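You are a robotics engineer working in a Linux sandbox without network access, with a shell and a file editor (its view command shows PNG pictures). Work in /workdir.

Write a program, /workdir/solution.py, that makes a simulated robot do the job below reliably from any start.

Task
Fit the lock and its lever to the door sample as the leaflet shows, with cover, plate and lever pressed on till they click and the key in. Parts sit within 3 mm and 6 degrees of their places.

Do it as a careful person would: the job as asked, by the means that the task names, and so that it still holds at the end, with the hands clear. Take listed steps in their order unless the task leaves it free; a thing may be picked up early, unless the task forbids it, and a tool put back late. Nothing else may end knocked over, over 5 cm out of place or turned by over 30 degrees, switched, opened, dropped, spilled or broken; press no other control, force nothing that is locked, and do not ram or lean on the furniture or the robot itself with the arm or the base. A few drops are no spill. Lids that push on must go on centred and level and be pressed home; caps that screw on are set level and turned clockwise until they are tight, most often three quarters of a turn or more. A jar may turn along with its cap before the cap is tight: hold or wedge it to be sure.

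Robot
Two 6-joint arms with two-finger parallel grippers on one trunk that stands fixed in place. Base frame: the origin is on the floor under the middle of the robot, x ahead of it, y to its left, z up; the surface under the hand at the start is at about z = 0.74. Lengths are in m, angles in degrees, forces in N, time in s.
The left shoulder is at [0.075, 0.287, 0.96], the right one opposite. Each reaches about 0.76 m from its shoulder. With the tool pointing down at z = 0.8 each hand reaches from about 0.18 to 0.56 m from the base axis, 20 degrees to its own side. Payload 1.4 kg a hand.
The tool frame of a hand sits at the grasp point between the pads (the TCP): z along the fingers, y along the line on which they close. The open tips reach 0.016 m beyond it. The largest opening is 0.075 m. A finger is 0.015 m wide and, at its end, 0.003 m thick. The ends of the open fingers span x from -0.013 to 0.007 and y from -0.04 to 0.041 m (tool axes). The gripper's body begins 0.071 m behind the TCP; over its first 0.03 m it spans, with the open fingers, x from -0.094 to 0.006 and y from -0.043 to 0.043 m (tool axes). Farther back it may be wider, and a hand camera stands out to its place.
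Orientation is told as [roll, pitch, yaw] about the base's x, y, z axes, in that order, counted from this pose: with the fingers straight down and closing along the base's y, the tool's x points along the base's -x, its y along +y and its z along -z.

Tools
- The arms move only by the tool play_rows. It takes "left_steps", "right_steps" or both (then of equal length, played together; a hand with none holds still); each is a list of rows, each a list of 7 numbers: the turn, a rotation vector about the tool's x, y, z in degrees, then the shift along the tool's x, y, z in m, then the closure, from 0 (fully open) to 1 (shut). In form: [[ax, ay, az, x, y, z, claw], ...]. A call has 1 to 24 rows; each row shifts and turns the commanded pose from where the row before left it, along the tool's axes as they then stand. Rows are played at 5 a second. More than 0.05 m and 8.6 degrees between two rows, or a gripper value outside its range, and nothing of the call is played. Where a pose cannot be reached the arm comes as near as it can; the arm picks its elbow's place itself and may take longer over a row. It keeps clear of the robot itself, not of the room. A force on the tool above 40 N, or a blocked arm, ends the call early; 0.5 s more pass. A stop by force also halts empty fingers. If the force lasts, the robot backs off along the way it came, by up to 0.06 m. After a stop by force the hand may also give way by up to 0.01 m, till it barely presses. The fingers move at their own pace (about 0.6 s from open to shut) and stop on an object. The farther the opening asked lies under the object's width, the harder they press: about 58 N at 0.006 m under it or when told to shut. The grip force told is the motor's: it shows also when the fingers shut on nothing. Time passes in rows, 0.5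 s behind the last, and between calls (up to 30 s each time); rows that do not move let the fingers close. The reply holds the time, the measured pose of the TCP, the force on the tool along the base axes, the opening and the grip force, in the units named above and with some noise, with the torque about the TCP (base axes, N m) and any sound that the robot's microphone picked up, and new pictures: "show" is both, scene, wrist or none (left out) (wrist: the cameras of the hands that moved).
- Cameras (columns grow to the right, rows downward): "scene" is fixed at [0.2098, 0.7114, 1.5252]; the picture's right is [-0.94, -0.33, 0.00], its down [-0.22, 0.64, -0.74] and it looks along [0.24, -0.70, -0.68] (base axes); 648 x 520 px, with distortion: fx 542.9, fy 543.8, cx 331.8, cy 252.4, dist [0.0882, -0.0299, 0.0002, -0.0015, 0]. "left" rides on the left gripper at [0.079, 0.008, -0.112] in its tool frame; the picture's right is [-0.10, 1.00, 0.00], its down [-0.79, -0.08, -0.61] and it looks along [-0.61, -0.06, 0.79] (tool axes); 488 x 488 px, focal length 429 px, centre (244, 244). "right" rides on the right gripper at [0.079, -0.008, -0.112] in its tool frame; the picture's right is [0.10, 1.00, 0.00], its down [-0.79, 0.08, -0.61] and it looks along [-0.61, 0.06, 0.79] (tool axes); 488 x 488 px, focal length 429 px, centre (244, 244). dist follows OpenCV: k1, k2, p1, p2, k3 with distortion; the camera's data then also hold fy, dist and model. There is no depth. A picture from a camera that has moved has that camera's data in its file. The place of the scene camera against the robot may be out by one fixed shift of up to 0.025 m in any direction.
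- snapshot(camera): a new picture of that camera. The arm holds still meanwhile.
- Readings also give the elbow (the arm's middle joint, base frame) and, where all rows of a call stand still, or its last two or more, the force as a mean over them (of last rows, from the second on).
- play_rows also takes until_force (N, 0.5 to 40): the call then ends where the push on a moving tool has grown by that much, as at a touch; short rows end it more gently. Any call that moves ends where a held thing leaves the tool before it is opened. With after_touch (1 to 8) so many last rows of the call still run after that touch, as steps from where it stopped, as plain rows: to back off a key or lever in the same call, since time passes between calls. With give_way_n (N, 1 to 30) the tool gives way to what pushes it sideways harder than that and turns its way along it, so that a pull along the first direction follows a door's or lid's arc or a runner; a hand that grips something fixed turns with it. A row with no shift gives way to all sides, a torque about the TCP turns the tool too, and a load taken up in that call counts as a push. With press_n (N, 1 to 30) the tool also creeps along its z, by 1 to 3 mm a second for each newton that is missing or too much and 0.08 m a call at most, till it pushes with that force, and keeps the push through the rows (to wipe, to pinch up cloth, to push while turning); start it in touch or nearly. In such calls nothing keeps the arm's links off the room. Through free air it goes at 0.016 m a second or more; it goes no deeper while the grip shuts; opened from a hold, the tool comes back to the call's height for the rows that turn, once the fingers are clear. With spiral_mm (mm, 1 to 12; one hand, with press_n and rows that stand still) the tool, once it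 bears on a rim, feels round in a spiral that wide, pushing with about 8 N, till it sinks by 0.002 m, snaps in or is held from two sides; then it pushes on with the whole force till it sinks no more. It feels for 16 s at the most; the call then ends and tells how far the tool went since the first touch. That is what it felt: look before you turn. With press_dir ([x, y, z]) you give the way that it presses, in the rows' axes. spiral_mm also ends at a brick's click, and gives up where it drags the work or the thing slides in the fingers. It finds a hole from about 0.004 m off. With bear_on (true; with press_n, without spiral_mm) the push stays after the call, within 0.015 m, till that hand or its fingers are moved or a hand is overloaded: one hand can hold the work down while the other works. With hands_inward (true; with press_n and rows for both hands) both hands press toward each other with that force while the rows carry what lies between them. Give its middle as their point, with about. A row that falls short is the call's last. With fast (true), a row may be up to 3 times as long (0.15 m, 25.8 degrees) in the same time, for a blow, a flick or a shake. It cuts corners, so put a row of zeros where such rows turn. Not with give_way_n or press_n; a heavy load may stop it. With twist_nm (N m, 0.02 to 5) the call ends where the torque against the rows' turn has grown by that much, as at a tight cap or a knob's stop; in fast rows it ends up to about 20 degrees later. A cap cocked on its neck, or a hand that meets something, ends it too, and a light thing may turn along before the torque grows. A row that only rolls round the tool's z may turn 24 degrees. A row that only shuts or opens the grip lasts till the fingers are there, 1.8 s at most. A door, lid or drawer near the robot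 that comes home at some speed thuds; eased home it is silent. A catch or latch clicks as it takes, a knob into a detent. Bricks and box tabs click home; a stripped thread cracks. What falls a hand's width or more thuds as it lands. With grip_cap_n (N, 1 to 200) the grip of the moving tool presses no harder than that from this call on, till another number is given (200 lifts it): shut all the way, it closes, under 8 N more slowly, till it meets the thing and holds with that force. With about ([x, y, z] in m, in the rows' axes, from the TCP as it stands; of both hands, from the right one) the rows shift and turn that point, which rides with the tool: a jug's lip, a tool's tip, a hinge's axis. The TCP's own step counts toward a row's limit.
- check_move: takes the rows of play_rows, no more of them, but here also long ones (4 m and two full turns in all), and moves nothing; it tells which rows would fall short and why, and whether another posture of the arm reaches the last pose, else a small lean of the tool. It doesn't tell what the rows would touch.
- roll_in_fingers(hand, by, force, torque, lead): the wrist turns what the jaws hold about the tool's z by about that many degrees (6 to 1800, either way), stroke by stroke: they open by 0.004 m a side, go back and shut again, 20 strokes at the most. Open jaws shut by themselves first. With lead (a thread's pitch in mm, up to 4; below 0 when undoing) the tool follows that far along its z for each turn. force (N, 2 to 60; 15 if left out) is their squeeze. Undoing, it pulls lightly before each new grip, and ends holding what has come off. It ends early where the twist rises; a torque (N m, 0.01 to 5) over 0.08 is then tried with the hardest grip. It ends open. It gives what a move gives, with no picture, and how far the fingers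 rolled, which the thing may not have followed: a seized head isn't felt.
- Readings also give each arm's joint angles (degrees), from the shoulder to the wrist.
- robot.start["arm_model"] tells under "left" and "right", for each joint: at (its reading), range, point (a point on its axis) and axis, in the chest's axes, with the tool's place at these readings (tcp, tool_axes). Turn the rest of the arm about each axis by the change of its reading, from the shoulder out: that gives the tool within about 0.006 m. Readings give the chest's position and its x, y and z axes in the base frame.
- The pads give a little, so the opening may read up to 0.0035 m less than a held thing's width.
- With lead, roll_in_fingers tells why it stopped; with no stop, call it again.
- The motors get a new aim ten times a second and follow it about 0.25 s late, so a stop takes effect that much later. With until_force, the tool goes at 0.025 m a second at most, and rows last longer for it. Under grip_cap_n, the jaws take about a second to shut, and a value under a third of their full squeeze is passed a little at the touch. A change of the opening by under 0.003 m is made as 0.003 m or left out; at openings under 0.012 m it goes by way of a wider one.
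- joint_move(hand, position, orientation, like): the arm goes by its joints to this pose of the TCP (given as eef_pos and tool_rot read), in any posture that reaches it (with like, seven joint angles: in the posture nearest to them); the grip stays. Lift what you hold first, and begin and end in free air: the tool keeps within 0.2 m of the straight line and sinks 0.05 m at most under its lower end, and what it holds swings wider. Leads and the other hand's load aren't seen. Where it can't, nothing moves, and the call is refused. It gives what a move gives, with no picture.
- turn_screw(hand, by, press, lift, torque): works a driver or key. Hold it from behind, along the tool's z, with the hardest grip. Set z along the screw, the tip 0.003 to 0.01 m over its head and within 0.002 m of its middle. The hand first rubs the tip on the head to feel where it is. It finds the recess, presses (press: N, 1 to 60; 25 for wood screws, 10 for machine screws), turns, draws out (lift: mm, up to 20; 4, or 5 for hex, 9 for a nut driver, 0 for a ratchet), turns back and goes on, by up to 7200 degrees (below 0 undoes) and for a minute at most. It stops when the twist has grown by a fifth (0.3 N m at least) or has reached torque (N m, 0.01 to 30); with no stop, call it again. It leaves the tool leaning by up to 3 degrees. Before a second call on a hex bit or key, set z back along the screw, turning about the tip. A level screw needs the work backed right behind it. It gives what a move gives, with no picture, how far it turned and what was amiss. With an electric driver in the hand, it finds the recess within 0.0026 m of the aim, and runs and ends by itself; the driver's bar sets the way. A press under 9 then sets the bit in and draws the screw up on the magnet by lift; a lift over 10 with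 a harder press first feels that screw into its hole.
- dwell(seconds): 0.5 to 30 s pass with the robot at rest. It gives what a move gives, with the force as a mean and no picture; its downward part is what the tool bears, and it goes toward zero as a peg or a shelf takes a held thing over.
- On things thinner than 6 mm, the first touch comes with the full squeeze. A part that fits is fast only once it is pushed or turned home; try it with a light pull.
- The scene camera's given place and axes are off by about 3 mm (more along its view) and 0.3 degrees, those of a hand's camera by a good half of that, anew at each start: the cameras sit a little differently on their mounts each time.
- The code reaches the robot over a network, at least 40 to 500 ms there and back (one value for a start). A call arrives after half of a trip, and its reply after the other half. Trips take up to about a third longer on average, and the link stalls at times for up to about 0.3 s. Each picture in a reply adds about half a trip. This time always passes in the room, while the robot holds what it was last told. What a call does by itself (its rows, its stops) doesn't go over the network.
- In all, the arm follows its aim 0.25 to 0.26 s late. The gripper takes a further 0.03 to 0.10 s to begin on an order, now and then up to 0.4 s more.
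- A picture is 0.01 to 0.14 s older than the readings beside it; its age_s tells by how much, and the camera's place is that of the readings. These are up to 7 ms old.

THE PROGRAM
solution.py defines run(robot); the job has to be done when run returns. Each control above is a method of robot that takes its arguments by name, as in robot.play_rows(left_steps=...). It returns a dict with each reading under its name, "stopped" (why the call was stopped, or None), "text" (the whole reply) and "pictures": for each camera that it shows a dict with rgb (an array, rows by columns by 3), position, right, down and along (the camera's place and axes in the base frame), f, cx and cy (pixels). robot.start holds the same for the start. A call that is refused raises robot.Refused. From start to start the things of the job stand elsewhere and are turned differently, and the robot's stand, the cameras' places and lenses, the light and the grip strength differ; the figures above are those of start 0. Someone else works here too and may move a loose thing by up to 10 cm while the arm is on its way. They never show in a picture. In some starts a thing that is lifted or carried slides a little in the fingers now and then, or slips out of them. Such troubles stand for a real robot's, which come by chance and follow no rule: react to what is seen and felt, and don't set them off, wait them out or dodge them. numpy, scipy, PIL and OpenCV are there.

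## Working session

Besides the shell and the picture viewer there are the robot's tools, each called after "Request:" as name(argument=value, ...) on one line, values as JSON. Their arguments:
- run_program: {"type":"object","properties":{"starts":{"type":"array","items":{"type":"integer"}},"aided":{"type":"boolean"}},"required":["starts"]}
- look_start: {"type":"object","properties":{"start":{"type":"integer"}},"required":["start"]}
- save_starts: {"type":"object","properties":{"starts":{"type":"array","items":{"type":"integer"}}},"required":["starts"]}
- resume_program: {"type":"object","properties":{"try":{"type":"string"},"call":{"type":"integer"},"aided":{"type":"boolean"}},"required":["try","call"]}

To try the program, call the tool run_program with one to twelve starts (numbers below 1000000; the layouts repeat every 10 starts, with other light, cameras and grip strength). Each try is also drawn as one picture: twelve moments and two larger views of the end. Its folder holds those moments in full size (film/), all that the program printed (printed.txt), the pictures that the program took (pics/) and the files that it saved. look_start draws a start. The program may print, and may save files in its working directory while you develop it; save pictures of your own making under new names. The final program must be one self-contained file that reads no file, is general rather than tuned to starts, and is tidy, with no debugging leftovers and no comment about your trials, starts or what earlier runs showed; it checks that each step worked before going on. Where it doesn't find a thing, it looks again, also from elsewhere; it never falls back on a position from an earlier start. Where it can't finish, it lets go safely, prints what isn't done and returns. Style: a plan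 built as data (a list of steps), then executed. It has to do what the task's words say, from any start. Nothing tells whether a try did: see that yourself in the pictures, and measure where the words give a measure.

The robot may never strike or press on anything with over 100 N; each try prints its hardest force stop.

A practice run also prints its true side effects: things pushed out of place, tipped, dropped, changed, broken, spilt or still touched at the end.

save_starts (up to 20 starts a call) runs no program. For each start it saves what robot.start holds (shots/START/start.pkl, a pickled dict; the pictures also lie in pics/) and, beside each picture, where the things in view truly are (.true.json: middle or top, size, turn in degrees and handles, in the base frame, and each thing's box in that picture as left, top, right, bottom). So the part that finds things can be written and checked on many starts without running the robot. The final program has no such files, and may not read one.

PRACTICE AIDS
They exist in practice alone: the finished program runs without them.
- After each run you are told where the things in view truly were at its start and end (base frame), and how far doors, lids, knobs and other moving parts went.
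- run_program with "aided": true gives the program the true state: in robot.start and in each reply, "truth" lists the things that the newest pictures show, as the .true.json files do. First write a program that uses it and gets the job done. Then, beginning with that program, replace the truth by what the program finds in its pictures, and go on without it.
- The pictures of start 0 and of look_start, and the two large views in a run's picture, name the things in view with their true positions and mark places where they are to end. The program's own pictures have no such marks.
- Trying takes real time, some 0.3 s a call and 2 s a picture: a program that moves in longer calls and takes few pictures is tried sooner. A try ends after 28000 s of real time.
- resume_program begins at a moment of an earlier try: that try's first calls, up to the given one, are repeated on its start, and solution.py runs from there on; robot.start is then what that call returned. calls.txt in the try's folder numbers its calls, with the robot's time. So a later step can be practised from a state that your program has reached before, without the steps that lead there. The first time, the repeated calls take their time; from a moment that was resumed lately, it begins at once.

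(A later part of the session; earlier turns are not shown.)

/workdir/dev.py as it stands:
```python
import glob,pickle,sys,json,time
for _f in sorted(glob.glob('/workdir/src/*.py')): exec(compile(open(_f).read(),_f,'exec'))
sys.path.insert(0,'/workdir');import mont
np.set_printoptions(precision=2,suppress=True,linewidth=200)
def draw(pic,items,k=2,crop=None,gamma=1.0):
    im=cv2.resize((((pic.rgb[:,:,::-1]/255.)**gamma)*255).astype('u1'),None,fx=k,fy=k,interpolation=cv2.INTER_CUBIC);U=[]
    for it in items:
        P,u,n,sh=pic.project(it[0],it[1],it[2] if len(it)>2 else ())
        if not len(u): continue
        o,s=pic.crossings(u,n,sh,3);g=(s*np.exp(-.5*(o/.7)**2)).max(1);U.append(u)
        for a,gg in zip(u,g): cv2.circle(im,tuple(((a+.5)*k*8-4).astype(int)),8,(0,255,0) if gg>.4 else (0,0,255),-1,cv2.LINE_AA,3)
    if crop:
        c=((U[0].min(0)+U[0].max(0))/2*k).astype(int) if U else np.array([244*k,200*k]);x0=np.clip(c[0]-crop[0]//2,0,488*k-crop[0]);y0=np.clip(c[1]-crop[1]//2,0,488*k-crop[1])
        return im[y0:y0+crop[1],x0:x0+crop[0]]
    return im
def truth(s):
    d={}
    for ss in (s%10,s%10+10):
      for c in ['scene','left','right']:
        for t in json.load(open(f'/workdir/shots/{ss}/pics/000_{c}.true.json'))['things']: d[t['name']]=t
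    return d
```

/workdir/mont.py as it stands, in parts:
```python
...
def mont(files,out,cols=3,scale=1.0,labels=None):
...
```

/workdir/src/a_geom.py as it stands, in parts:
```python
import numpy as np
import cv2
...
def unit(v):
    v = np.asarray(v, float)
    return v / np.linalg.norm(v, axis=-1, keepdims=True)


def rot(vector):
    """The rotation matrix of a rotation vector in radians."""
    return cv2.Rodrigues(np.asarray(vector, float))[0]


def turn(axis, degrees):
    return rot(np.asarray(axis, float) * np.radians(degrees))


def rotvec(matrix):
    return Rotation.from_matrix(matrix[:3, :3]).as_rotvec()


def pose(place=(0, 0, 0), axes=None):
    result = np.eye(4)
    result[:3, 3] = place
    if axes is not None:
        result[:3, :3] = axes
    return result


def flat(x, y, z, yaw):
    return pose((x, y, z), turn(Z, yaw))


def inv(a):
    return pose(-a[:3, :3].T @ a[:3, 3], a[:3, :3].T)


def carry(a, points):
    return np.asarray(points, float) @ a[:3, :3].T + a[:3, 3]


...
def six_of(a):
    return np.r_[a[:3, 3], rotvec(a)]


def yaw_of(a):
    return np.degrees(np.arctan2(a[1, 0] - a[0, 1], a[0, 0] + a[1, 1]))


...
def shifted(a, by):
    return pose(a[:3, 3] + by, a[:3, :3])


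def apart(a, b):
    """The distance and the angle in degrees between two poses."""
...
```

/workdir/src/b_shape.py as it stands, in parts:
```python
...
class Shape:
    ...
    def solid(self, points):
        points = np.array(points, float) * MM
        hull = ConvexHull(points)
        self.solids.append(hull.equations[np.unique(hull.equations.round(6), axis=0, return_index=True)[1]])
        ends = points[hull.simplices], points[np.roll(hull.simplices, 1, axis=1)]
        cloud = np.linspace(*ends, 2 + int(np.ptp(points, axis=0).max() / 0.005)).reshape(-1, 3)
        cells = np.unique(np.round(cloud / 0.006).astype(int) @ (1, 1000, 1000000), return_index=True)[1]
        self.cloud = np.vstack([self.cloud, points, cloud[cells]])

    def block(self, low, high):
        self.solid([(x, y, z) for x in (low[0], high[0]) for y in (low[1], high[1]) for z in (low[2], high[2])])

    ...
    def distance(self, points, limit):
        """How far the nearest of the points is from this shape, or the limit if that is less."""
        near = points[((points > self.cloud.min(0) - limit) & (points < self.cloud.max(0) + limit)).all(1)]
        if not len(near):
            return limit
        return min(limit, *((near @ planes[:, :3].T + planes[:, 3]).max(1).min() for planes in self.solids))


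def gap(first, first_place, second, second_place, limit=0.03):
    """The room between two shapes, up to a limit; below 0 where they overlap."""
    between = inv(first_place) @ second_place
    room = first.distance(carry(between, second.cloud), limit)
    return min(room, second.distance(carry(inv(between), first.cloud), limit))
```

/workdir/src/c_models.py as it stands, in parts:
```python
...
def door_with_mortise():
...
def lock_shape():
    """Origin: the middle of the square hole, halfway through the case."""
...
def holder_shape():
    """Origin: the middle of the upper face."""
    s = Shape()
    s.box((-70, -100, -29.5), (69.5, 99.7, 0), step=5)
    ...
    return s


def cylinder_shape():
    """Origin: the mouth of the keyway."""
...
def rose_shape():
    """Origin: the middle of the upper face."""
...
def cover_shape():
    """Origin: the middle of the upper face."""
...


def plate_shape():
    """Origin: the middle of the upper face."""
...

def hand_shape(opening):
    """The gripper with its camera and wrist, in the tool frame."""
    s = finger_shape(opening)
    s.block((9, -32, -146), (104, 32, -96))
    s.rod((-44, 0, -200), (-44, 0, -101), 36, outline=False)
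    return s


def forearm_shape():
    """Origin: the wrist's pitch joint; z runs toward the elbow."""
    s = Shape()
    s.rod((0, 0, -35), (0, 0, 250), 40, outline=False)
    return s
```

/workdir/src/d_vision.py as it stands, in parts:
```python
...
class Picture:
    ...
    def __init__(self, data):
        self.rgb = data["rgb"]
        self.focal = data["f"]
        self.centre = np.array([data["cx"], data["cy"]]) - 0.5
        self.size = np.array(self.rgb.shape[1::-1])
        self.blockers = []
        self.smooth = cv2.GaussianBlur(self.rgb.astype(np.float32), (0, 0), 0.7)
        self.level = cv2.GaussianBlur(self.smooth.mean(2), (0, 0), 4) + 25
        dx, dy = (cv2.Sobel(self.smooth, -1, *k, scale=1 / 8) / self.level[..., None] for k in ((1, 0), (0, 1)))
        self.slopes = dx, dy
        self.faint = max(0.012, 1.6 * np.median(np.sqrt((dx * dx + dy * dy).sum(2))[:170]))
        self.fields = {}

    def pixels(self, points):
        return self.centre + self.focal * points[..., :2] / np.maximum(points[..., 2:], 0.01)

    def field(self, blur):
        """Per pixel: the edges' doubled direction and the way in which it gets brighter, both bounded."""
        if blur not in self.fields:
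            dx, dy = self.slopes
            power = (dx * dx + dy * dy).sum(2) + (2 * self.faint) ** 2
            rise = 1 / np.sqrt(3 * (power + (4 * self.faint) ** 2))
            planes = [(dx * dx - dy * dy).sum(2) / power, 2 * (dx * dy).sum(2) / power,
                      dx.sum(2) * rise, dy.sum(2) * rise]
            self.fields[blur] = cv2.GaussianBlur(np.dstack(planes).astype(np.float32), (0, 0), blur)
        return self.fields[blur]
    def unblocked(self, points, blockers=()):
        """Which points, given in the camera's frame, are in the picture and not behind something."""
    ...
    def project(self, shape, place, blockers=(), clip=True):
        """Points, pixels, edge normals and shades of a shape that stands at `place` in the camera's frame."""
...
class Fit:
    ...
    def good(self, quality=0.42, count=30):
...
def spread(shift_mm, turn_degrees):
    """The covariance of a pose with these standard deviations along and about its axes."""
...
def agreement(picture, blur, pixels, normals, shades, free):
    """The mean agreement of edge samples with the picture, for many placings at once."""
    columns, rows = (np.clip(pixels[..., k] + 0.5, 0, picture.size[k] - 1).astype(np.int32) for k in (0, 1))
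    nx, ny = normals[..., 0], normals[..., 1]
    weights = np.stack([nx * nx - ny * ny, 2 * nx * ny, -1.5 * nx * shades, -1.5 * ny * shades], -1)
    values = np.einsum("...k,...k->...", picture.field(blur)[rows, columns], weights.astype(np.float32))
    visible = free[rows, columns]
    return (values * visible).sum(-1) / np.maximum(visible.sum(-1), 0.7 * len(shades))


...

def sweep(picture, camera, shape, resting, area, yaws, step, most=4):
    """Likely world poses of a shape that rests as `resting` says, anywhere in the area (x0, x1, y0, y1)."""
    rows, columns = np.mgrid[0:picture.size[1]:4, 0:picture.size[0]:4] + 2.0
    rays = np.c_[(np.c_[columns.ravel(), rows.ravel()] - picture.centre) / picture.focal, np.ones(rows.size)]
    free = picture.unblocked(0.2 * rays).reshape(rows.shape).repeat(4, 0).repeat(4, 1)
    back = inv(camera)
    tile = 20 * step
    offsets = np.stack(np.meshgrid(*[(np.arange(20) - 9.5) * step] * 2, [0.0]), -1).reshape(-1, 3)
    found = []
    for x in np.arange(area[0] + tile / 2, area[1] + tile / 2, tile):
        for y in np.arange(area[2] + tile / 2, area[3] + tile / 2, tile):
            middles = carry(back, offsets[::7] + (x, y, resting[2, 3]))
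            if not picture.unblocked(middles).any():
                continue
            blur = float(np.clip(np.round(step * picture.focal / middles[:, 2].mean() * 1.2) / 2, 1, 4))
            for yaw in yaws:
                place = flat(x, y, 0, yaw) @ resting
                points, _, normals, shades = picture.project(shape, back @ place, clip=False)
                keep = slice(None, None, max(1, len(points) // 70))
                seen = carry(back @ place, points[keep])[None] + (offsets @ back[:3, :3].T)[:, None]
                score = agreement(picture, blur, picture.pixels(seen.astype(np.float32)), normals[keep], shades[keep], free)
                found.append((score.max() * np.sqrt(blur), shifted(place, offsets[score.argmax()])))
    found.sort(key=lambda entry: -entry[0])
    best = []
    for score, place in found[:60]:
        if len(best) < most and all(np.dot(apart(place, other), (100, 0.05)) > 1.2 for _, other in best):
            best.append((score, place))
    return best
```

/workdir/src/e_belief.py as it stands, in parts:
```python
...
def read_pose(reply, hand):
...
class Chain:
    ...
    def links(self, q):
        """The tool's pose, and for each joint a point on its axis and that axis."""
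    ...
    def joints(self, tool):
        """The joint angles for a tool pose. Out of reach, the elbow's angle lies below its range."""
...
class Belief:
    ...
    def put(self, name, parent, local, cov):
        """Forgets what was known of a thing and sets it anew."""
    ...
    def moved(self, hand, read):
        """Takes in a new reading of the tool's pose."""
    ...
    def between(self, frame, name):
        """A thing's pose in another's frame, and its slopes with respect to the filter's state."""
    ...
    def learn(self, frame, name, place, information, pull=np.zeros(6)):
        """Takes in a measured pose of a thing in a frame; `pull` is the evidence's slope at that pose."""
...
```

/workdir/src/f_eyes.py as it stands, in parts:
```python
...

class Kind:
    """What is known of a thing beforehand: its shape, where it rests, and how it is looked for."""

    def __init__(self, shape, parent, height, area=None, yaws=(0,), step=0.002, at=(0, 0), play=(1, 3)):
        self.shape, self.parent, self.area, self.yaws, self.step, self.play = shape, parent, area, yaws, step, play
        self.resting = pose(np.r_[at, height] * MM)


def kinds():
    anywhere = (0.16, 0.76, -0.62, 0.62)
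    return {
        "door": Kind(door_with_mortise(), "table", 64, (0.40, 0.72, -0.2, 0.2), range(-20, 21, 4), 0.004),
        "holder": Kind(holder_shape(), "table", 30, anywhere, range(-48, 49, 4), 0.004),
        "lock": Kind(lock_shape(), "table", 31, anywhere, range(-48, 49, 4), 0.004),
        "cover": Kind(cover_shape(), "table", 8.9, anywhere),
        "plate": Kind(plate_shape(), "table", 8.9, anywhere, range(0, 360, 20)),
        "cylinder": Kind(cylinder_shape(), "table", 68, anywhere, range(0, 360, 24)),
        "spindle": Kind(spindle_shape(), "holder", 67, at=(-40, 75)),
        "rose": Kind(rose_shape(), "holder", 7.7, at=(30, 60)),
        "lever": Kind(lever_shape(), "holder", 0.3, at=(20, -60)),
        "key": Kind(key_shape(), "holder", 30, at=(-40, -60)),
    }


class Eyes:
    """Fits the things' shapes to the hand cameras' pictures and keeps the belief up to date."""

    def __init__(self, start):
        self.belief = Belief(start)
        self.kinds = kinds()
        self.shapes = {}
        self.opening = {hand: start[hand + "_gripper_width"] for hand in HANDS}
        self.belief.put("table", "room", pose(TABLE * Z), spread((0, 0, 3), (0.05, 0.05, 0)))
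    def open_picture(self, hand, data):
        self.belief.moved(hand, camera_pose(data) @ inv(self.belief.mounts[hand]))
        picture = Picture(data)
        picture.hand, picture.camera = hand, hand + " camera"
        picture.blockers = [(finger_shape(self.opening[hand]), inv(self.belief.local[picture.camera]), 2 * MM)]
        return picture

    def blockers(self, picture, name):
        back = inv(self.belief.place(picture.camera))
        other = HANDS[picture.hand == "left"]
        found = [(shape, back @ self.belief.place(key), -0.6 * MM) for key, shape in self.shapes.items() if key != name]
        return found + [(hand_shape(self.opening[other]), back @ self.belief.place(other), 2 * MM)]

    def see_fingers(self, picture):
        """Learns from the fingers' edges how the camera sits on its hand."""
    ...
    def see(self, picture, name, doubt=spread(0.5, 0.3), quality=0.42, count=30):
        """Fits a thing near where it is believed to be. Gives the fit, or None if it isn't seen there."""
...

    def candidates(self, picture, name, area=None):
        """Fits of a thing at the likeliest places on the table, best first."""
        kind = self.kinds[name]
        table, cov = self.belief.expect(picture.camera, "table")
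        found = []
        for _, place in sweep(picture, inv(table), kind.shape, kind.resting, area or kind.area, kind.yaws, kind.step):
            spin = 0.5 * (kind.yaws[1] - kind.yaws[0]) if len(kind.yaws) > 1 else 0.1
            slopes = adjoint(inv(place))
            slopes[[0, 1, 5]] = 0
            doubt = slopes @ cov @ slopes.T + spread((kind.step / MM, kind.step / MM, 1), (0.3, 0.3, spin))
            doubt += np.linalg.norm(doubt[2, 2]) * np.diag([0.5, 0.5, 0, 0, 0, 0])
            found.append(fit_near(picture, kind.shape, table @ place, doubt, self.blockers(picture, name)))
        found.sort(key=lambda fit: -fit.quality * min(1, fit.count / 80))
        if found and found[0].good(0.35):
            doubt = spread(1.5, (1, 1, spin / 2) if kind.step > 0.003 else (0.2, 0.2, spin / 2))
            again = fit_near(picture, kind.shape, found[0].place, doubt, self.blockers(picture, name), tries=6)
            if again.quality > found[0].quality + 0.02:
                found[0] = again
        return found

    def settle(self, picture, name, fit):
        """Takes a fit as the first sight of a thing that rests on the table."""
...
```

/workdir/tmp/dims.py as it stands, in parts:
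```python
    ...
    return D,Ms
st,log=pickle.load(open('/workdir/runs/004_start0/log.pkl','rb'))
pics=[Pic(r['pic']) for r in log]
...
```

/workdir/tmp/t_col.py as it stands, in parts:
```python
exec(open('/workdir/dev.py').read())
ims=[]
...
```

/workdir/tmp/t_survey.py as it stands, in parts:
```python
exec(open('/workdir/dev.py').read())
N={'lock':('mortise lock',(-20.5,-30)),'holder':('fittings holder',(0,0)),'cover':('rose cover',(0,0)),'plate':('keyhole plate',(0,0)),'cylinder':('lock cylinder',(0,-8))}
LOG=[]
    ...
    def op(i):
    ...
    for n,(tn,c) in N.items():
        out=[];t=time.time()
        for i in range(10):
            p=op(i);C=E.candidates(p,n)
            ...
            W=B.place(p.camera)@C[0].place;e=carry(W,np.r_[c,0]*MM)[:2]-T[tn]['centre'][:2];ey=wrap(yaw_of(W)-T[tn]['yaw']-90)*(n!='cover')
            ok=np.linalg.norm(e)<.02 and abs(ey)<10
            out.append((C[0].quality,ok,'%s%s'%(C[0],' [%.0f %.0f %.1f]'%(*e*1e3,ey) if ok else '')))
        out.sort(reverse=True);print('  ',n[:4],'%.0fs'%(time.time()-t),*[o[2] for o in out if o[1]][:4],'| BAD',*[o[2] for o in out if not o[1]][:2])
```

```bash
cd /workdir
python3 - <<'E'
s=open('src/d_vision.py').read()
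i=s.index('def sweep')
s=s[:i]+'''def sweep(picture, camera, kind, area, most=4):
    """Likely poses on the table of a kind of thing, anywhere in the area (x0, x1, y0, y1)."""
    rows, columns = np.mgrid[0:picture.size[1]:4, 0:picture.size[0]:4] + 2.0
    rays = np.c_[(np.c_[columns.ravel(), rows.ravel()] - picture.centre) / picture.focal, np.ones(rows.size)]
    free = picture.unblocked(0.2 * rays).reshape(rows.shape).repeat(4, 0).repeat(4, 1)
    back = inv(camera)
    tile = 20 * kind.step
    grid = np.stack(np.meshgrid(*[(np.arange(20) - 9.5) * kind.step] * 2, [0.0]), -1).reshape(-1, 3)
    found = []
    for x in np.arange(area[0] + tile / 2, area[1] + tile / 2, tile):
        for y in np.arange(area[2] + tile / 2, area[3] + tile / 2, tile):
            probes = carry(back, grid[:, None] + carry(kind.resting, kind.probes) + (x, y, 0))
            fitting = picture.at(picture.paints[kind.paint] & free, picture.pixels(probes)).mean(1) >= 0.7
            if not fitting.any():
                continue
            offsets = grid[fitting]
            blur = float(np.clip(np.round(kind.step * picture.focal / probes[..., 2].mean() * 1.2) / 2, 1, 4))
            for yaw in kind.yaws:
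                place = flat(x, y, 0, yaw) @ kind.resting
                points, _, normals, shades = picture.project(kind.shape, back @ place, clip=False)
                keep = slice(None, None, max(1, len(points) // 70))
                seen = carry(back @ place, points[keep])[None] + (offsets @ back[:3, :3].T)[:, None]
                score = agreement(picture, blur, picture.pixels(seen), normals[keep], shades[keep], free)
                found.append((score.max() * np.sqrt(blur), shifted(place, offsets[score.argmax()])))
    found.sort(key=lambda entry: -entry[0])
    best = []
    for _, place in found[:60]:
        if len(best) < most and all(np.dot(apart(place, other), (100, 0.05)) > 1.2 for other in best):
            best.append(place)
    return best
'''
s=s.replace('''        self.fields = {}

''','''        self.fields = {}
        red, green, blue = np.log(cv2.GaussianBlur(self.smooth, (0, 0), 1) + 8).transpose(2, 0, 1)
        warmth, yellow = red - blue, 1.5 * green - 0.5 * red - blue
        brass = (yellow > np.clip(np.median(yellow[:170]), 0.1, 0.22) + 0.15) & (self.level > 55)
        self.paints = {"grey": (warmth < np.clip(np.median(warmth[:170]), 0.27, 0.48) - 0.12) & (self.level > 70),
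                       "brass": cv2.dilate(brass.astype(np.uint8), np.ones((5, 5), np.uint8)) > 0,
                       "any": np.ones(warmth.shape, bool)}

    def at(self, values, pixels):
        """The values under these pixels, with 0 outside the picture."""
        whole = np.clip(pixels + 0.5, 0, self.size - 1).astype(np.int32)
        return values[whole[..., 1], whole[..., 0]] * (np.abs(whole - pixels).max(-1) < 1)

''')
s=s.replace('''    visible = free[rows, columns]
''','''    visible = picture.at(free, pixels)
''')
open('src/d_vision.py','w').write(s)
s=open('src/f_eyes.py').read()
i=s.index('class Kind');j=s.index('class Eyes')
s=s[:i]+'''class Kind:
    """A thing that rests on the table: its shape and height, and how it is looked for."""

    def __init__(self, shape, height, yaws=(0,), step=0.002, paint="any", probes=((0, 0, 0),), least=(0.6, 90)):
        self.shape, self.resting, self.yaws, self.step = shape, pose(height * MM * Z), yaws, step
        self.paint, self.probes, self.least = paint, np.array(probes) * MM, least


def kinds():
    ring = [(21, 0, 0), (0, 21, 0), (-21, 0, 0), (0, -21, 0)]
    return {
        "door": Kind(door_with_mortise(), 65.5, range(-20, 21, 4), 0.004, least=(0.6, 250)),
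        "holder": Kind(holder_shape(), 30, range(-48, 49, 4), 0.004, least=(0.62, 150)),
        "lock": Kind(lock_shape(), 31, range(-48, 49, 4), 0.004, "grey", [(-10, -35, 7)], (0.62, 220)),
        "cylinder": Kind(cylinder_shape(), 68, range(0, 360, 20), 0.002, "brass", [(0, 0, -5), (0, 0, -30)], (0.56, 100)),
        "plate": Kind(plate_shape(), 8.9, range(0, 360, 20), 0.002, "grey", ring, (0.7, 110)),
        "cover": Kind(cover_shape(), 8.9, (0,), 0.002, "grey", ring, (0.74, 90)),
    }


BENCH = (0.16, 0.78, -0.64, 0.64)


'''+s[j:]
s=s.replace("for _, place in sweep(picture, inv(table), kind.shape, kind.resting, area or kind.area, kind.yaws, kind.step):","for place in sweep(picture, inv(table), kind, area):").replace("name, area=None):","name, area=BENCH):")
open('src/f_eyes.py','w').write(s)
s=open('tmp/t_survey.py').read()
s=s.replace("        out=[];t=time.time()\n","        out=[];t=time.time();best=None\n").replace("            out.append((C[0].quality,ok","            if C[0].count<E.kinds[n].least[1]: continue\n            if ok and (best is None or C[0].quality>best[1].quality): best=(i,C[0])\n            out.append((C[0].quality,ok").replace("<.02 and","<.03 and")
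s=s.replace("N={'lock':('mortise lock',(-20.5,-30)),'holder':('fittings holder',(0,0)),'cover':('rose cover',(0,0)),'plate':('keyhole plate',(0,0)),","N={'lock':('mortise lock',(-20.5,-30)),'holder':('fittings holder',(0,0)),'plate':('keyhole plate',(0,0)),'cover':('rose cover',(0,0)),")
s=s.replace("[o[2] for o in out if o[1]][:4]","[o[2] for o in out if o[1]][:2]").replace("[:2])\n","[:1])\n        if best: E.settle(op(best[0]),n,best[1])\n        if n=='holder' and best: B.put('rose','holder',pose((.03,.06,.0077)),spread(1,1));E.shapes['rose']=rose_shape()\n") if False else s.replace("[o[2] for o in out if o[1]][:4]","[o[2] for o in out if o[1]][:2]").replace("if not o[1]][:2])\n","if not o[1]][:1])\n        if best: E.settle(op(best[0]),n,best[1])\n        if n=='holder' and best: B.put('rose','holder',pose((.03,.06,.0077)),spread(1,1));E.shapes['rose']=rose_shape()\n")
open('tmp/t_survey.py','w').write(s)
E
export OMP_NUM_THREADS=1 OPENBLAS_NUM_THREADS=1; (timeout 500 python3 -u tmp/t_survey.py 10 11 12 13 14 > tmp/o1 &  timeout 500 python3 -u tmp/t_survey.py 15 16 17 18 19 >tmp/o2; wait); cat tmp/o1 tmp/o2 | cut -c1-110
```

```text
10 door [531.64 -20.69 807.3 ] 0.3 doo:0.71/449/0.76(3) 0.86/412/0.92(1) doo:0.88/302/0.95(2)
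   lock 17s 0.79/279/0.83 [-2 4 0.9] 0.69/245/0.63 [-2 6 0.1] | BAD 0.31/257/0.18
   hold 34s 0.85/205/0.94 [1 5 1.4] 0.83/249/0.95 [3 2 1.2] | BAD 0.54/155
   plat 18s 0.88/168/0.93 [0 11 0.5] 0.76/168/0.83 [2 5 1.1] | BAD 0.59/147/0.16
   cove 7s 0.90/116/0.93 [2 7 -0.0] 0.90/138/0.96 [1 8 -0.0] | BAD 0.42/107/0.09
   cyli 6s 0.62/220/0.01 [6 -0 2.0] | BAD 0.44/212/0.59
11 door [537.83 -22.87 807.75] 0.2 doo:0.82/448/0.91(1) 0.85/391/0.93(1) doo:0.85/285/0.95(1)
   lock 17s 0.79/413/0.85 [3 6 -0.4] 0.77/311/0.85 [3 3 0.3] | BAD 0.44/288/0.33
   hold 37s 0.82/225/0.93 [7 -1 -0.1] 0.75/178/0.71 [11 -6 -0.1] | BAD 0.44/150/0.39
   plat 16s 0.91/168/0.93 [8 6 1.1] 0.89/167/0.94 [8 -1 0.4] | BAD 0.60/167/0.19
   cove 7s 0.87/137/0.96 [6 7 -0.0] 0.86/137/0.93 [10 -2 -0.0] | BAD 0.80/138/0.46
   cyli 7s 0.65/104 [9 -2 1.7] | BAD 0.46/201/0.49
12 door [536.   -64.41 805.44] 1.3 doo:0.86/408/0.93(1) 0.87/325/0.91(8) doo:0.87/163/0.95(2)
   lock 18s 0.82/247/0.90 [-3 15 1.2] 0.77/412/0.82 [-1 9 1.9] | BAD 0.39/232/0.26
   hold 35s 0.82/262/0.90 [10 5 1.2] | BAD 0.56/154
   plat 20s 0.88/165/0.94 [10 -4 0.5] 0.88/167/0.95 [11 2 0.6] | BAD 0.62/169/0.22
   cove 8s 0.86/138/0.90 [8 14 0.0] 0.85/138/0.87 [8 14 0.0] | BAD 0.46/104/0.46
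   cyli 8s | BAD 0.63/154
13 door [523.9  -23.42 807.17] 0.6 doo:0.85/453/0.93(5) 0.75/440/0.74(4) doo:0.79/328/0.83(3)
   lock 17s 0.76/235/0.79 [-7 2 0.4] 0.75/352/0.80 [-8 6 0.2] | BAD 0.30/351/0.13
   hold 34s 0.76/216/0.78 [-6 0 1.0] | BAD 0.38/199/0.33
   plat 16s 0.85/168/0.93 [-1 0 1.5] 0.83/167/0.84 [-4 7 1.7] | BAD 0.60/118/0.25
   cove 7s 0.85/113/0.95 [-8 9 0.0] 0.84/103/0.92 [-6 0 0.0] | BAD 0.47/138/0.24
   cyli 7s 0.85/107/0.89 [-1 5 1.0] 0.64/231/0.80 [-4 2 -1.1] | BAD 0.47/201/0.51
14 door [567.36 -27.26 806.85] -1.1 doo:0.79/437/0.85(1) 0.79/423/0.85(8) doo:0.83/405/0.90(6)
   lock 17s 0.80/226/0.86 [-9 -2 -1.3] 0.72/372/0.82 [-9 -3 -1.5] | BAD 0.41/277/0.25
   hold 35s 0.80/216/0.91 [-20 -5 -0.1] | BAD 0.57/155
   plat 16s 0.88/169/0.86 [-7 4 -0.8] 0.87/132/0.93 [-13 1 -0.9] | BAD 0.37/169/0.30
   cove 7s 0.87/136/0.92 [-10 1 -0.0] | BAD 0.76/138/0.32
   cyli 7s 0.71/176/0.81 [-18 -3 -2.1] 0.68/232/0.87 [-14 -8 -2.0] | BAD 0.43/223/0.52
15 door [530.97 -19.34 805.98] 0.4 doo:0.84/454/0.94(1) 0.80/407/0.88(1) doo:0.83/307/0.92(1)
   lock 17s 0.79/367/0.80 [-0 9 -0.1] 0.75/227/0.82 [-2 7 0.2] | BAD 0.41/237/0.55
   hold 35s 0.78/226/0.86 [-0 5 0.7] 0.67/239/0.86 [0 4 0.9] | BAD
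   plat 17s 0.89/167/0.92 [1 3 0.4] 0.88/168/0.90 [4 8 0.3] | BAD 0.60/168/0.19
   cove 7s 0.86/137/0.95 [3 8 -0.0] 0.86/138/0.90 [3 9 -0.0] | BAD 0.77/137/0.42
   cyli 7s 0.64/178/0.64 [5 4 -0.3] | BAD 0.49/197/0.41
16 door [533.85 -18.6  806.35] 0.1 doo:0.80/444/0.84(4) 0.78/391/0.81(1) doo:0.79/285/0.85(1)
   lock 19s 0.73/292/0.76 [-1 7 -0.4] 0.72/389/0.82 [1 8 -0.5] | BAD 0.43/336/0.08
   hold 36s 0.65/258/0.74 [4 1 0.7] | BAD 0.41/228/0.21
   plat 27s 0.87/168/0.91 [6 -1 -0.0] 0.83/167/0.86 [5 7 -0.0] | BAD 0.58/167/0.17
   cove 9s 0.85/136/0.94 [3 8 0.0] 0.84/137/0.80 [6 7 0.0] | BAD 0.45/138/0.55
   cyli 7s 0.72/213/0.86 [4 2 3.8] 0.67/213/0.87 [7 5 3.3] | BAD 0.72/130
17 door [523.59 -68.45 807.23] 0.8 doo:0.84/407/0.85(2) 0.78/357/0.77(1) doo:0.79/236/0.83(1)
   lock 18s 0.77/389/0.83 [-12 10 0.8] 0.71/231/0.80 [-11 7 1.0] | BAD 0.40/258/0.41
   hold 36s 0.78/200/0.75 [-5 6 1.6] | BAD 0.57/154
   plat 17s 0.79/168/0.82 [-6 10 1.5] 0.78/169/0.80 [-6 12 1.3] | BAD 0.60/169/0.23
   cove 7s 0.83/137/0.93 [-2 3 -0.0] 0.82/137/0.88 [-5 3 -0.0] | BAD 0.70/137/0.42
   cyli 7s 0.67/181/0.67 [-1 3 1.4] | BAD 0.43/165/0.53
18 door [578.66  26.03 806.78] 0.2 doo:0.83/444/0.89(1) 0.78/477/0.81(2) doo:0.81/413/0.82(1)
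   lock 17s 0.77/338/0.77 [-7 -1 -0.6] 0.74/413/0.78 [-7 0 -0.0] | BAD 0.42/263/0.26
   hold 36s 0.84/221/0.84 [3 -6 -0.1] 0.82/227/0.85 [-4 -1 0.2] | BAD 0.38/196/0.53
   plat 16s 0.87/168/0.93 [2 -10 -0.1] 0.83/168/0.88 [2 -1 0.4] | BAD 0.61/154/0.21
   cove 6s 0.88/123/0.95 [1 -0 -0.0] 0.78/138/0.78 [3 -1 -0.0] | BAD 0.84/107
   cyli 9s 0.80/141 [3 -12 0.0] 0.75/143 [5 -7 0.3] | BAD 0.50/162/0.58
19 door [532.12 -32.19 806.27] -0.8 doo:0.85/449/0.94(1) 0.79/415/0.81(4) doo:0.80/325/0.86(8)
   lock 17s 0.75/414/0.82 [8 -7 -1.5] 0.74/286/0.82 [4 -5 -1.9] | BAD 0.33/229/0.20
   hold 35s 0.80/216/0.84 [-5 -13 -0.2] 0.78/175/0.91 [-2 -11 -1.1] | BAD 0.24/188/0.33
   plat 16s 0.85/129/0.89 [9 -1 -0.2] 0.84/168/0.94 [6 -8 -0.5] | BAD 0.49/117/0.35
   cove 7s 0.88/137/0.94 [9 -0 0.0] 0.87/136/0.90 [6 -6 0.0] | BAD 0.72/123/0.45
   cyli 8s 0.77/215/0.94 [2 -5 0.5] 0.75/182/0.59 [1 -13 -2.0] | BAD 0.45/177/0.59
```

```bash
cd /workdir && cat > tmp/t_ekf.py <<'E'
exec(open('/workdir/dev.py').read())
N={'lock':('mortise lock',(-20.5,-30)),'holder':('fittings holder',(0,0)),'plate':('keyhole plate',(0,0)),'cover':('rose cover',(0,0)),'cylinder':('lock cylinder',(0,-8))}
def note(p,n,f,s):
    if f.good(0.55,90): LOG.append('%s %.2f s%.0f %s'%(n[:3],f.quality,s,(six_of(inv(B.between(p.camera,n)[0])@f.place)[:3]*1e3).round(0).astype(int)))
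st,log=pickle.load(open(f'runs/004_start0/log.pkl','rb'));E=Eyes(st);B=E.belief;T=truth(0)
B.put('door','table',flat(.532,-.023,.0655,0),spread((5,5,1.5),(.1,.1,1)));E.shapes['door']=E.kinds['door'].shape
for n,(tn,c) in N.items():
    P=flat(*T[tn]['centre'][:2],0,T[tn]['yaw']+90)@pose(-np.r_[c,0]*MM)@E.kinds[n].resting
    B.put(n,'table',P,spread((1,1,1),(.1,.1,1)));E.shapes[n]=E.kinds[n].shape
done=set()
for i,r in enumerate(log):
    LOG=[];h=r['hand']
    for hh in HANDS:
        if hh!=h: B.moved(hh,read_pose(r,hh))
    p=E.open_picture(h,r['pic'])
    if h not in done:
        E.see_fingers(p);C=E.candidates(p,'door')
        if not C or not C[0].good(.6,250): continue
        f=C[0];B.learn(p.camera,'door',f.place,f.information,f.pull);done.add(h)
    else:
      for n in E.shapes: E.see(p,n,quality=.55,count=90)
    print(i,h[0],B.q[h].round(0).astype(int),*LOG)
for h in HANDS: print(h,np.degrees(B.errors[h][:6]),six_of(inv(B.mounts[h])@B.local[h+' camera'])*np.r_[[1e3]*3,[57.3]*3])
for n in E.shapes: print(n,B.place(n)[:3,3]*1e3,round(yaw_of(B.place(n)),2))
E
python3 tmp/t_ekf.py | sed 's/  */ /g; s/\[ /[/g'
```

```text
1 l [35 54 29 81 93 15]
2 l [44 33 76 49 110 40] doo 0.87 s2 [1 -3 1]
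3 l [34 55 44 60 91 3] doo 0.86 s1 [-1 -1 1]
4 l [36 62 30 71 102 34] doo 0.89 s3 [-1 -1 0]
5 l [27 38 74 42 74 -29] doo 0.79 s1 [0 1 0]
6 l [34 43 72 34 92 3] doo 0.86 s2 [0 0 0]
7 l [47 16 114 12 115 28] doo 0.82 s2 [0 0 -1]
8 l [43 36 90 27 113 37] doo 0.84 s0 [0 0 0]
9 l [43 32 112 7 97 12] doo 0.89 s5 [-1 -2 0] pla 0.76 s10 [-3 1 -2]
10 l [50 29 125 -10 117 31] doo 0.87 s2 [-1 -1 0] pla 0.63 s6 [0 0 0]
11 l [18 25 124 2 84 -10] cov 0.64 s4 [0 2 -2]
12 l [22 20 143 -27 98 9] loc 0.75 s1 [-1 0 -1] cov 0.69 s1 [0 0 0]
13 l [2 42 68 57 98 31] loc 0.67 s4 [0 2 -1]
14 l [-3 42 67 57 82 -32] loc 0.68 s7 [0 2 0]
15 l [0 23 106 22 90 0] loc 0.68 s3 [0 0 0]
16 l [-1 2 141 -7 89 -1] loc 0.70 s6 [0 1 -1]
17 l [27 60 33 31 91 1]
18 l [34 51 46 50 100 15]
19 l [-30 0 101 80 91 -10]
20 r [-34 48 42 75 87 -13]
21 r [-32 51 52 57 89 -2] doo 0.87 s2 [-1 1 0]
22 r [-34 56 42 65 79 -33] doo 0.88 s6 [-1 2 0]
23 r [-25 36 78 41 107 31] doo 0.86 s3 [-1 0 -1] loc 0.76 s13 [-1 1 0] cov 0.84 s1 [0 0 0]
24 r [-32 41 77 33 89 -2] doo 0.87 s7 [0 0 0] loc 0.75 s19 [0 0 -1]
25 r [-24 57 29 82 106 54] doo 0.82 s1 [1 -1 0] loc 0.78 s6 [-1 0 1] pla 0.85 s14 [-1 -1 1]
26 r [8 53 42 73 99 37] hol 0.84 s7 [0 0 -2]
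27 r [1 49 49 69 83 -28] hol 0.83 s2 [0 0 -1]
28 r [5 24 97 29 93 4] hol 0.72 s4 [-1 -1 -2]
29 r [15 51 55 63 118 67] doo 0.78 s9 [-1 -2 -2] hol 0.84 s9 [-1 1 1]
30 r [-7 45 66 54 64 -58] hol 0.82 s4 [0 -1 0]
31 r [4 53 47 64 91 4] hol 0.84 s1 [0 0 -1]
32 r [1 6 128 46 90 1] cyl 0.75 s5 [0 -3 0]
33 r [10 -12 144 40 108 68] doo 0.85 s5 [-1 0 -3] pla 0.86 s8 [-1 0 0] cov 0.86 s3 [0 0 0] cyl 0.77 s13 [1 1 0]
34 r [-8 -12 145 39 72 -66] cyl 0.75 s18 [-1 -1 0]
35 r [-13 1 134 55 67 -115] cyl 0.78 s28 [1 -2 0]
left [0.55 0.1 0.74 -1.17 1.85 1.04] [1.65 0.96 -1.03 -0. 0.11 -0.01]
right [-0. -0.11 0.88 -1.28 -0.2 -1.85] [-1.57 -0.21 0.49 -0.04 0.05 -0.01]
door [530.17 -25.25 803.07] -0.17
lock [586.88 330. 766.28] -5.64
holder [599.65 -334.88 765.84] -1.5
plate [379.76 15.27 745.5 ] -100.07
cover [425.77 176.87 745.06] 56.0
cylinder [280.4 -304.88 805. ] -92.46
```

```bash
cd /workdir && cat > src/g_arms.py <<'E'


# ---------------------------------------------------------------- moving

class Setback(Exception):
    """A step did not go as it should."""


def downward(azimuth, lean):
    """Tool axes with level closing: straight down, leaned forward by some degrees, turned to an azimuth."""
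    return turn(Z, azimuth) @ turn(Y, -lean) @ np.diag([-1.0, 1, -1])


def eased(count):
    """Shares of a way for rows that start and stop gently."""
    t = np.arange(1, count + 1) / count
    return t - 0.6 * np.sin(2 * np.pi * t) / (2 * np.pi)


class Arms:
    """Moves the hands to true poses along ways that are clear of all that is known."""

    OPEN = 0.075

    def __init__(self, robot, eyes):
        self.robot, self.eyes, self.belief = robot, eyes, eyes.belief
        self.chains = self.belief.chains
        self.claw = {hand: 0.0 for hand in HANDS}
        self.held = {hand: None for hand in HANDS}
        self.read = {}
        self.absorb(robot.start)

    def absorb(self, reply):
        self.reply = reply
        for hand in HANDS:
            self.read[hand] = read_pose(reply, hand)
            self.belief.moved(hand, self.read[hand])
            self.eyes.opening[hand] = reply[hand + "_gripper_width"]
        return reply

    def picture(self, hand):
        reply = self.robot.snapshot(camera=hand)
        return self.eyes.open_picture(hand, reply["pictures"][hand])

    def true_joints(self, hand):
        return self.belief.q[hand] + self.belief.offsets(hand)

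    def margin(self, hand, tool):
        return self.chains[hand].margin(self.chains[hand].joints(tool) - self.belief.offsets(hand))

    def as_read(self, hand, tool):
        """What the readings will say when the tool truly stands so."""
        return self.chains[hand].tool(self.chains[hand].joints(tool) - self.belief.offsets(hand))

    def play(self, hand, poses, **options):
        """Plays rows that lead from the present reading through these readings."""
        steps = [inv(a) @ b for a, b in zip([self.read[hand], *poses], poses)]
        rows = [[*np.degrees(rotvec(step)).tolist(), *step[:3, 3].tolist(), self.claw[hand]] for step in steps]
        for first in range(0, len(rows), 24):
            reply = self.absorb(self.robot.play_rows(**{hand + "_steps": rows[first:first + 24]}, **options))
            if reply["stopped"]:
                break
        return reply

    def rest(self, hand, rows=1, **options):
        return self.play(hand, [self.read[hand]] * rows, **options)

    def fingers(self, hand, opening, **options):
        self.claw[hand] = float(np.clip(1 - opening / self.OPEN, 0, 1))
        return self.rest(hand, 3, **options)

    def glide(self, hand, tool, pace=0.012, **options):
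        """Goes in a straight line, by about `pace` a row."""
        start, goal = self.read[hand], self.as_read(hand, tool)
        distance, angle = apart(start, goal)
        spin = rotvec(inv(start) @ goal)
        shares = eased(1 + int(max(distance / pace, angle / 3.5)))
        poses = [shifted(start @ pose(axes=rot(t * spin)), t * (goal - start)[:3, 3]) for t in shares]
        return self.play(hand, poses + [goal], **options)

    def miss(self, hand, tool):
        """The shift and the turn in degrees, along the room's axes, from the tool to a pose."""
        here = self.belief.place(hand)
        return tool[:3, 3] - here[:3, 3], np.degrees(rotvec(tool[:3, :3] @ here[:3, :3].T))

    # -- room

    def bodies(self, hand, q, opening, load):
        """The shapes of an arm, and of a load given as (shape, pose in the tool), where these joints put them."""
        tool, points, lines = self.chains[hand].links(q)
        back = unit(points[2] - points[3])
        found = [(hand_shape(round(opening / 0.002) * 0.002), tool),
                 (forearm_shape(), pose(points[3], np.c_[np.cross(lines[3], back), lines[3], back]))]
        return found + ([(load[0], tool @ load[1])] if load else [])

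    def load(self, hand):
        name = self.held[hand]
        return name and (self.eyes.shapes[name], self.belief.local[name])

    def obstacles(self, hand, without=()):
        names = [name for name in self.eyes.shapes if name not in (*without, *self.held.values())]
        return [(self.eyes.shapes[name], self.belief.place(name)) for name in names]

    def other_arm(self, hand):
        other = HANDS[hand == "left"]
        return self.bodies(other, self.true_joints(other), self.eyes.opening[other], self.load(other))

    def room(self, bodies, obstacles, table=True, limit=0.03):
        """The least room between these bodies and the obstacles, up to a limit."""
        least = limit
        for shape, place in bodies:
            if table:
                least = min(least, carry(place, shape.cloud)[:, 2].min() - self.belief.place("table")[2, 3])
            least = min([least] + [gap(shape, place, *obstacle, limit) for obstacle in obstacles])
        return least

    def raised(self, hand, q, degrees):
        """Joints that swing the arm up from the shoulder and keep the tool's pitch as far as they can."""
        return q + (0, -degrees, 0, min(degrees, max(self.chains[hand].limits[3, 1] - 6 - q[3], 0)), 0, 0)

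    def route(self, hand, goal):
        """Joint waypoints to a goal; the way is lifted as much as it takes to be clear."""
        start = self.true_joints(hand)
        obstacles = self.obstacles(hand) + self.other_arm(hand)
        opening = max(self.eyes.opening[hand], self.OPEN * (1 - self.claw[hand]))

        def room(q):
            return self.room(self.bodies(hand, q, opening, self.load(hand)), obstacles)
        ends = [(q, min(room(q), 0.025) - 0.003) for q in (start, goal)]
        best = (-np.inf, None)
        for first, last in ((0, 0), (6, 6), (12, 12), (18, 6), (6, 18), (20, 20), (30, 30), (42, 42)):
            way = [start, self.raised(hand, start, first), self.raised(hand, goal, last), goal]
            worst = np.inf
            for a, b in zip(way, way[1:]):
                for q in np.linspace(a, b, 2 + int(np.abs((b - a) * (1, 1, 0.7, 0.5, 0.4, 0.4)).max() / 3))[1:]:
                    needed = min([0.022] + [near + 0.0015 * np.abs(q - end).max() for end, near in ends])
                    worst = min(worst, room(q) - needed) if worst > best[0] else worst
            if worst > best[0]:
                best = worst, way
            if worst >= 0:
                break
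        if best[0] < -0.014:
            raise Setback("no clear way for the %s hand" % hand)
        return best[1]

    def travel(self, hand, tool, pace=1.0):
        """Goes through free air by the joints."""
        chain = self.chains[hand]
        way = np.array(self.route(hand, chain.joints(tool))) - self.belief.offsets(hand)
        fine = np.vstack([np.linspace(a, b, 40) for a, b in zip(way, way[1:])])
        poses = [chain.tool(q) for q in fine]
        costs = np.cumsum([0] + [max(np.divide(apart(a, b), (0.028, 4.8))) + 1e-9 for a, b in zip(poses, poses[1:])])
        marks = eased(2 + int(costs[-1] / pace)) * costs[-1]
        poses = [chain.tool(q) for q in np.array([np.interp(marks, costs, column) for column in fine.T]).T]
        reply = self.play(hand, poses + poses[-1:])
        if reply["stopped"]:
            raise Setback("the %s hand was stopped on its way: %s" % (hand, reply["stopped"]))
        distance, angle = apart(self.belief.place(hand), tool)
        if distance > 0.006 or angle > 2:
            self.glide(hand, tool)

    def polar(self, hand, radius, azimuth, height, lean):
        """A tool pose by its distance from the arm's base and its azimuth, counted outward."""
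        azimuth *= 1 if hand == "left" else -1
        place = self.chains[hand].base * (1, 1, 0) + turn(Z, azimuth) @ (radius, 0, TABLE + height)
        return pose(place, downward(azimuth, lean))

    def park(self, hand):
        home = self.polar(hand, 0.19, 20, 0.28, 3)
        if apart(self.belief.place(hand), home)[0] > 0.03:
            self.travel(hand, home)
E
python3 - <<'E'
import re
s=open('/workdir/src/c_models.py').read()
for f in ('finger_shape','forearm_shape'): s=s.replace('def %s('%f,'@lru_cache(maxsize=64)\ndef %s('%f) if f!='finger_shape' else s
s=s.replace('def hand_shape(','@lru_cache(maxsize=64)\ndef hand_shape(')
open('/workdir/src/c_models.py','w').write(s)
s=open('/workdir/src/a_geom.py').read()
s=s.replace('import numpy as np','from functools import lru_cache\n\nimport numpy as np',1)
open('/workdir/src/a_geom.py','w').write(s)
s=open('/workdir/src/b_shape.py').read()
s=s.replace('''    between = inv(first_place) @ second_place
''','''    between = inv(first_place) @ second_place
    if np.linalg.norm(carry(between, second.middle) - first.middle) > first.radius + second.radius + limit:
        return limit
''').replace('''        self.cloud = np.vstack([self.cloud, points, cloud[cells]])
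''','''        self.cloud = np.vstack([self.cloud, points, cloud[cells]])
        self.low, self.high = self.cloud.min(0), self.cloud.max(0)
        self.middle, self.radius = (self.low + self.high) / 2, np.linalg.norm(self.high - self.low) / 2
''').replace("(points > self.cloud.min(0) - limit) & (points < self.cloud.max(0) + limit)","(points > self.low - limit) & (points < self.high + limit)")
open('/workdir/src/b_shape.py','w').write(s)
s=open('/workdir/src/f_eyes.py').read()
s=s.replace("hand_shape(self.opening[other])","hand_shape(round(self.opening[other] / 0.002) * 0.002)")
open('/workdir/src/f_eyes.py','w').write(s)
E
cat > solution.py <<'E'
exec(open('/workdir/dev.py').read())
def run(robot):
    E=Eyes(robot.start);A=Arms(robot,E);B=E.belief;log=[]
    for h in HANDS: A.park(h)
    for h in HANDS:
        for k,v in enumerate([(0.33,-35,0.33,20),(0.42,-33,0.26,24)]):
            A.travel(h,A.polar(h,*v));p=A.picture(h)
            if k==0:
                print(E.see_fingers(p));f=E.candidates(p,'door',(0.4,0.72,-0.2,0.2))[0];print(f)
                if 'door' in E.shapes: B.learn(p.camera,'door',f.place,f.information,f.pull)
                else: E.settle(p,'door',f)
            else: print(E.see(p,'door'))
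        A.park(h)
    A.travel('right',pose((0.24,-0.25,1.02),turn(Z,65)@downward(0,25)))
    def shot():
        print(A.miss('left',G),robot.snapshot(camera='right').keys())
        p=A.picture('right');log.append((p.rgb,p.focal,B.between('right camera','left')[0],E.opening['left'],A.true_joints('left'),B.place('right camera')))
    for op,roll in ((0.075,0),(0.075,-80),(0.034,-80),(0.034,0),(0.034,100)):
        A.claw['left']=1-op/.075
        G=pose((0.36,0.08,0.87),downward(-25+roll,0));G=shifted(G,G[:3,:3]@(0.044,0,0));A.travel('left',G);shot()
    r=robot.joint_move(hand='left',position=A.reply['left_eef_pos'],orientation=A.reply['left_tool_rot']);print(A.reply['time_s'],r['text'])
    pickle.dump(log,open('log.pkl','wb'))
E
```

```text
(no output)
```

Request:
run_program(starts=[0])

```text
start 0: the program ran to its end; ended at 60 s after 29 calls; force stops 0; side effects: none; picture: runs/008_start0/film.png
truly, at the start (base frame, m): mortise lock middle [0.563, 0.301, 0.771], turned -96.0 degrees; lock cylinder middle [0.272, -0.304, 0.774], turned 177.0 degrees; square spindle middle [0.561, -0.26, 0.791], turned -92.0 degrees; handle rose middle [0.631, -0.277, 0.769], turned -92.0 degrees; door key middle [0.558, -0.395, 0.772], turned -92.0 degrees; rose cover middle [0.426, 0.176, 0.745], turned -34.0 degrees; keyhole plate middle [0.38, 0.015, 0.744], turned 170.0 degrees; door lever middle [0.674, -0.398, 0.798], turned -92.0 degrees; fittings holder middle [0.599, -0.336, 0.768], turned -92.0 degrees
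truly, at the end (base frame, m): mortise lock middle [0.563, 0.301, 0.771], turned -96.0 degrees; lock cylinder middle [0.272, -0.304, 0.774], turned 177.0 degrees; square spindle middle [0.561, -0.26, 0.791], turned -92.0 degrees; handle rose middle [0.631, -0.277, 0.769], turned -92.0 degrees; door key middle [0.558, -0.395, 0.772], turned -92.0 degrees; rose cover middle [0.426, 0.176, 0.745], turned -34.0 degrees; keyhole plate middle [0.38, 0.015, 0.744], turned 170.0 degrees; door lever middle [0.674, -0.398, 0.798], turned -92.0 degrees; lock rest middle [0.573, 0.3, 0.752], turned -96.0 degrees
0.89/98
0.82/478/0.84
0.82/446/0.88
0.90/98
0.86/424/0.91
0.88/312/0.94
(array([ 0., -0., -0.]), array([ 0.16, -0.06, -0.03])) dict_keys(['stopped', 'text', 'taken', 'pictures'])
(array([-0.,  0.,  0.]), array([-0.03,  0.1 , -0.3 ])) dict_keys(['stopped', 'text', 'taken', 'pictures'])
(array([ 0., -0.,  0.]), array([-0.22, -0.17,  0.11])) dict_keys(['stopped', 'text', 'taken', 'pictures'])
(array([ 0., -0., -0.]), array([ 0.01, -0.11,  0.36])) dict_keys(['stopped', 'text', 'taken', 'pictures'])
(array([-0.,  0., -0.]), array([ 0.12,  0.26, -0.11])) dict_keys(['stopped', 'text', 'taken', 'pictures'])
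57.9 time_s: 59.6
left_eef_pos: [0.3477, 0.0352, 0.8725]
left_tool_rot: [0.9, 2.0, 74.7]
left_force: [0.4, -0.8, -0.5]
left_moment: [-0.02, 0.01, -0.02]
left_gripper_width: 0.0335
left_gripper_force: 0.1
left_joint angles: [35.6, 26.1, 0.0, 97.7, 56.4, 87.8, 110.3]
left_elbow: [0.1701, 0.2211, 1.197]
right_eef_pos: [0.239, -0.2508, 1.0223]
right_tool_rot: [-0.1, -24.9, 65.9]
right_force: [0.6, -0.3, 0.1]
right_moment: [-0.02, 0.01, -0.01]
right_gripper_width: 0.075
right_gripper_force: 0.2
right_joint angles: [7.5, -25.4, 0.0, 114.3, 77.5, 69.0, -55.9]
right_elbow: [-0.033, -0.3119, 1.1979]
chest position: [-0.0, -0.0, 0.9599]
chest axes: [[1.0, 0.0, 0.0], [0.0, 1.0, 0.0], [0.0, 0.0, 1.0]]
```

```bash
cd /workdir && cat > tmp/t_hand.py <<'E'
exec(open('/workdir/dev.py').read())
log=pickle.load(open('runs/008_start0/log.pkl','rb'));ims=[]
for rgb,f,M,op,q,C in log:
    im=cv2.resize((((rgb[:,:,::-1]/255.)**.5)*255).astype('u1'),None,fx=2,fy=2,interpolation=cv2.INTER_CUBIC)
    P=carry(M,hand_shape(round(op/.002)*.002).cloud);u=(243.5+f*P[:,:2]/P[:,2:]+.5)*2
    for a in u: cv2.circle(im,tuple(a.astype(int)),1,(0,255,0),-1)
    ims.append(im[:800])
mont.mont(ims,'tmp/a.png',3,.66)
E
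python3 tmp/t_hand.py
```

```text
(no output)
```

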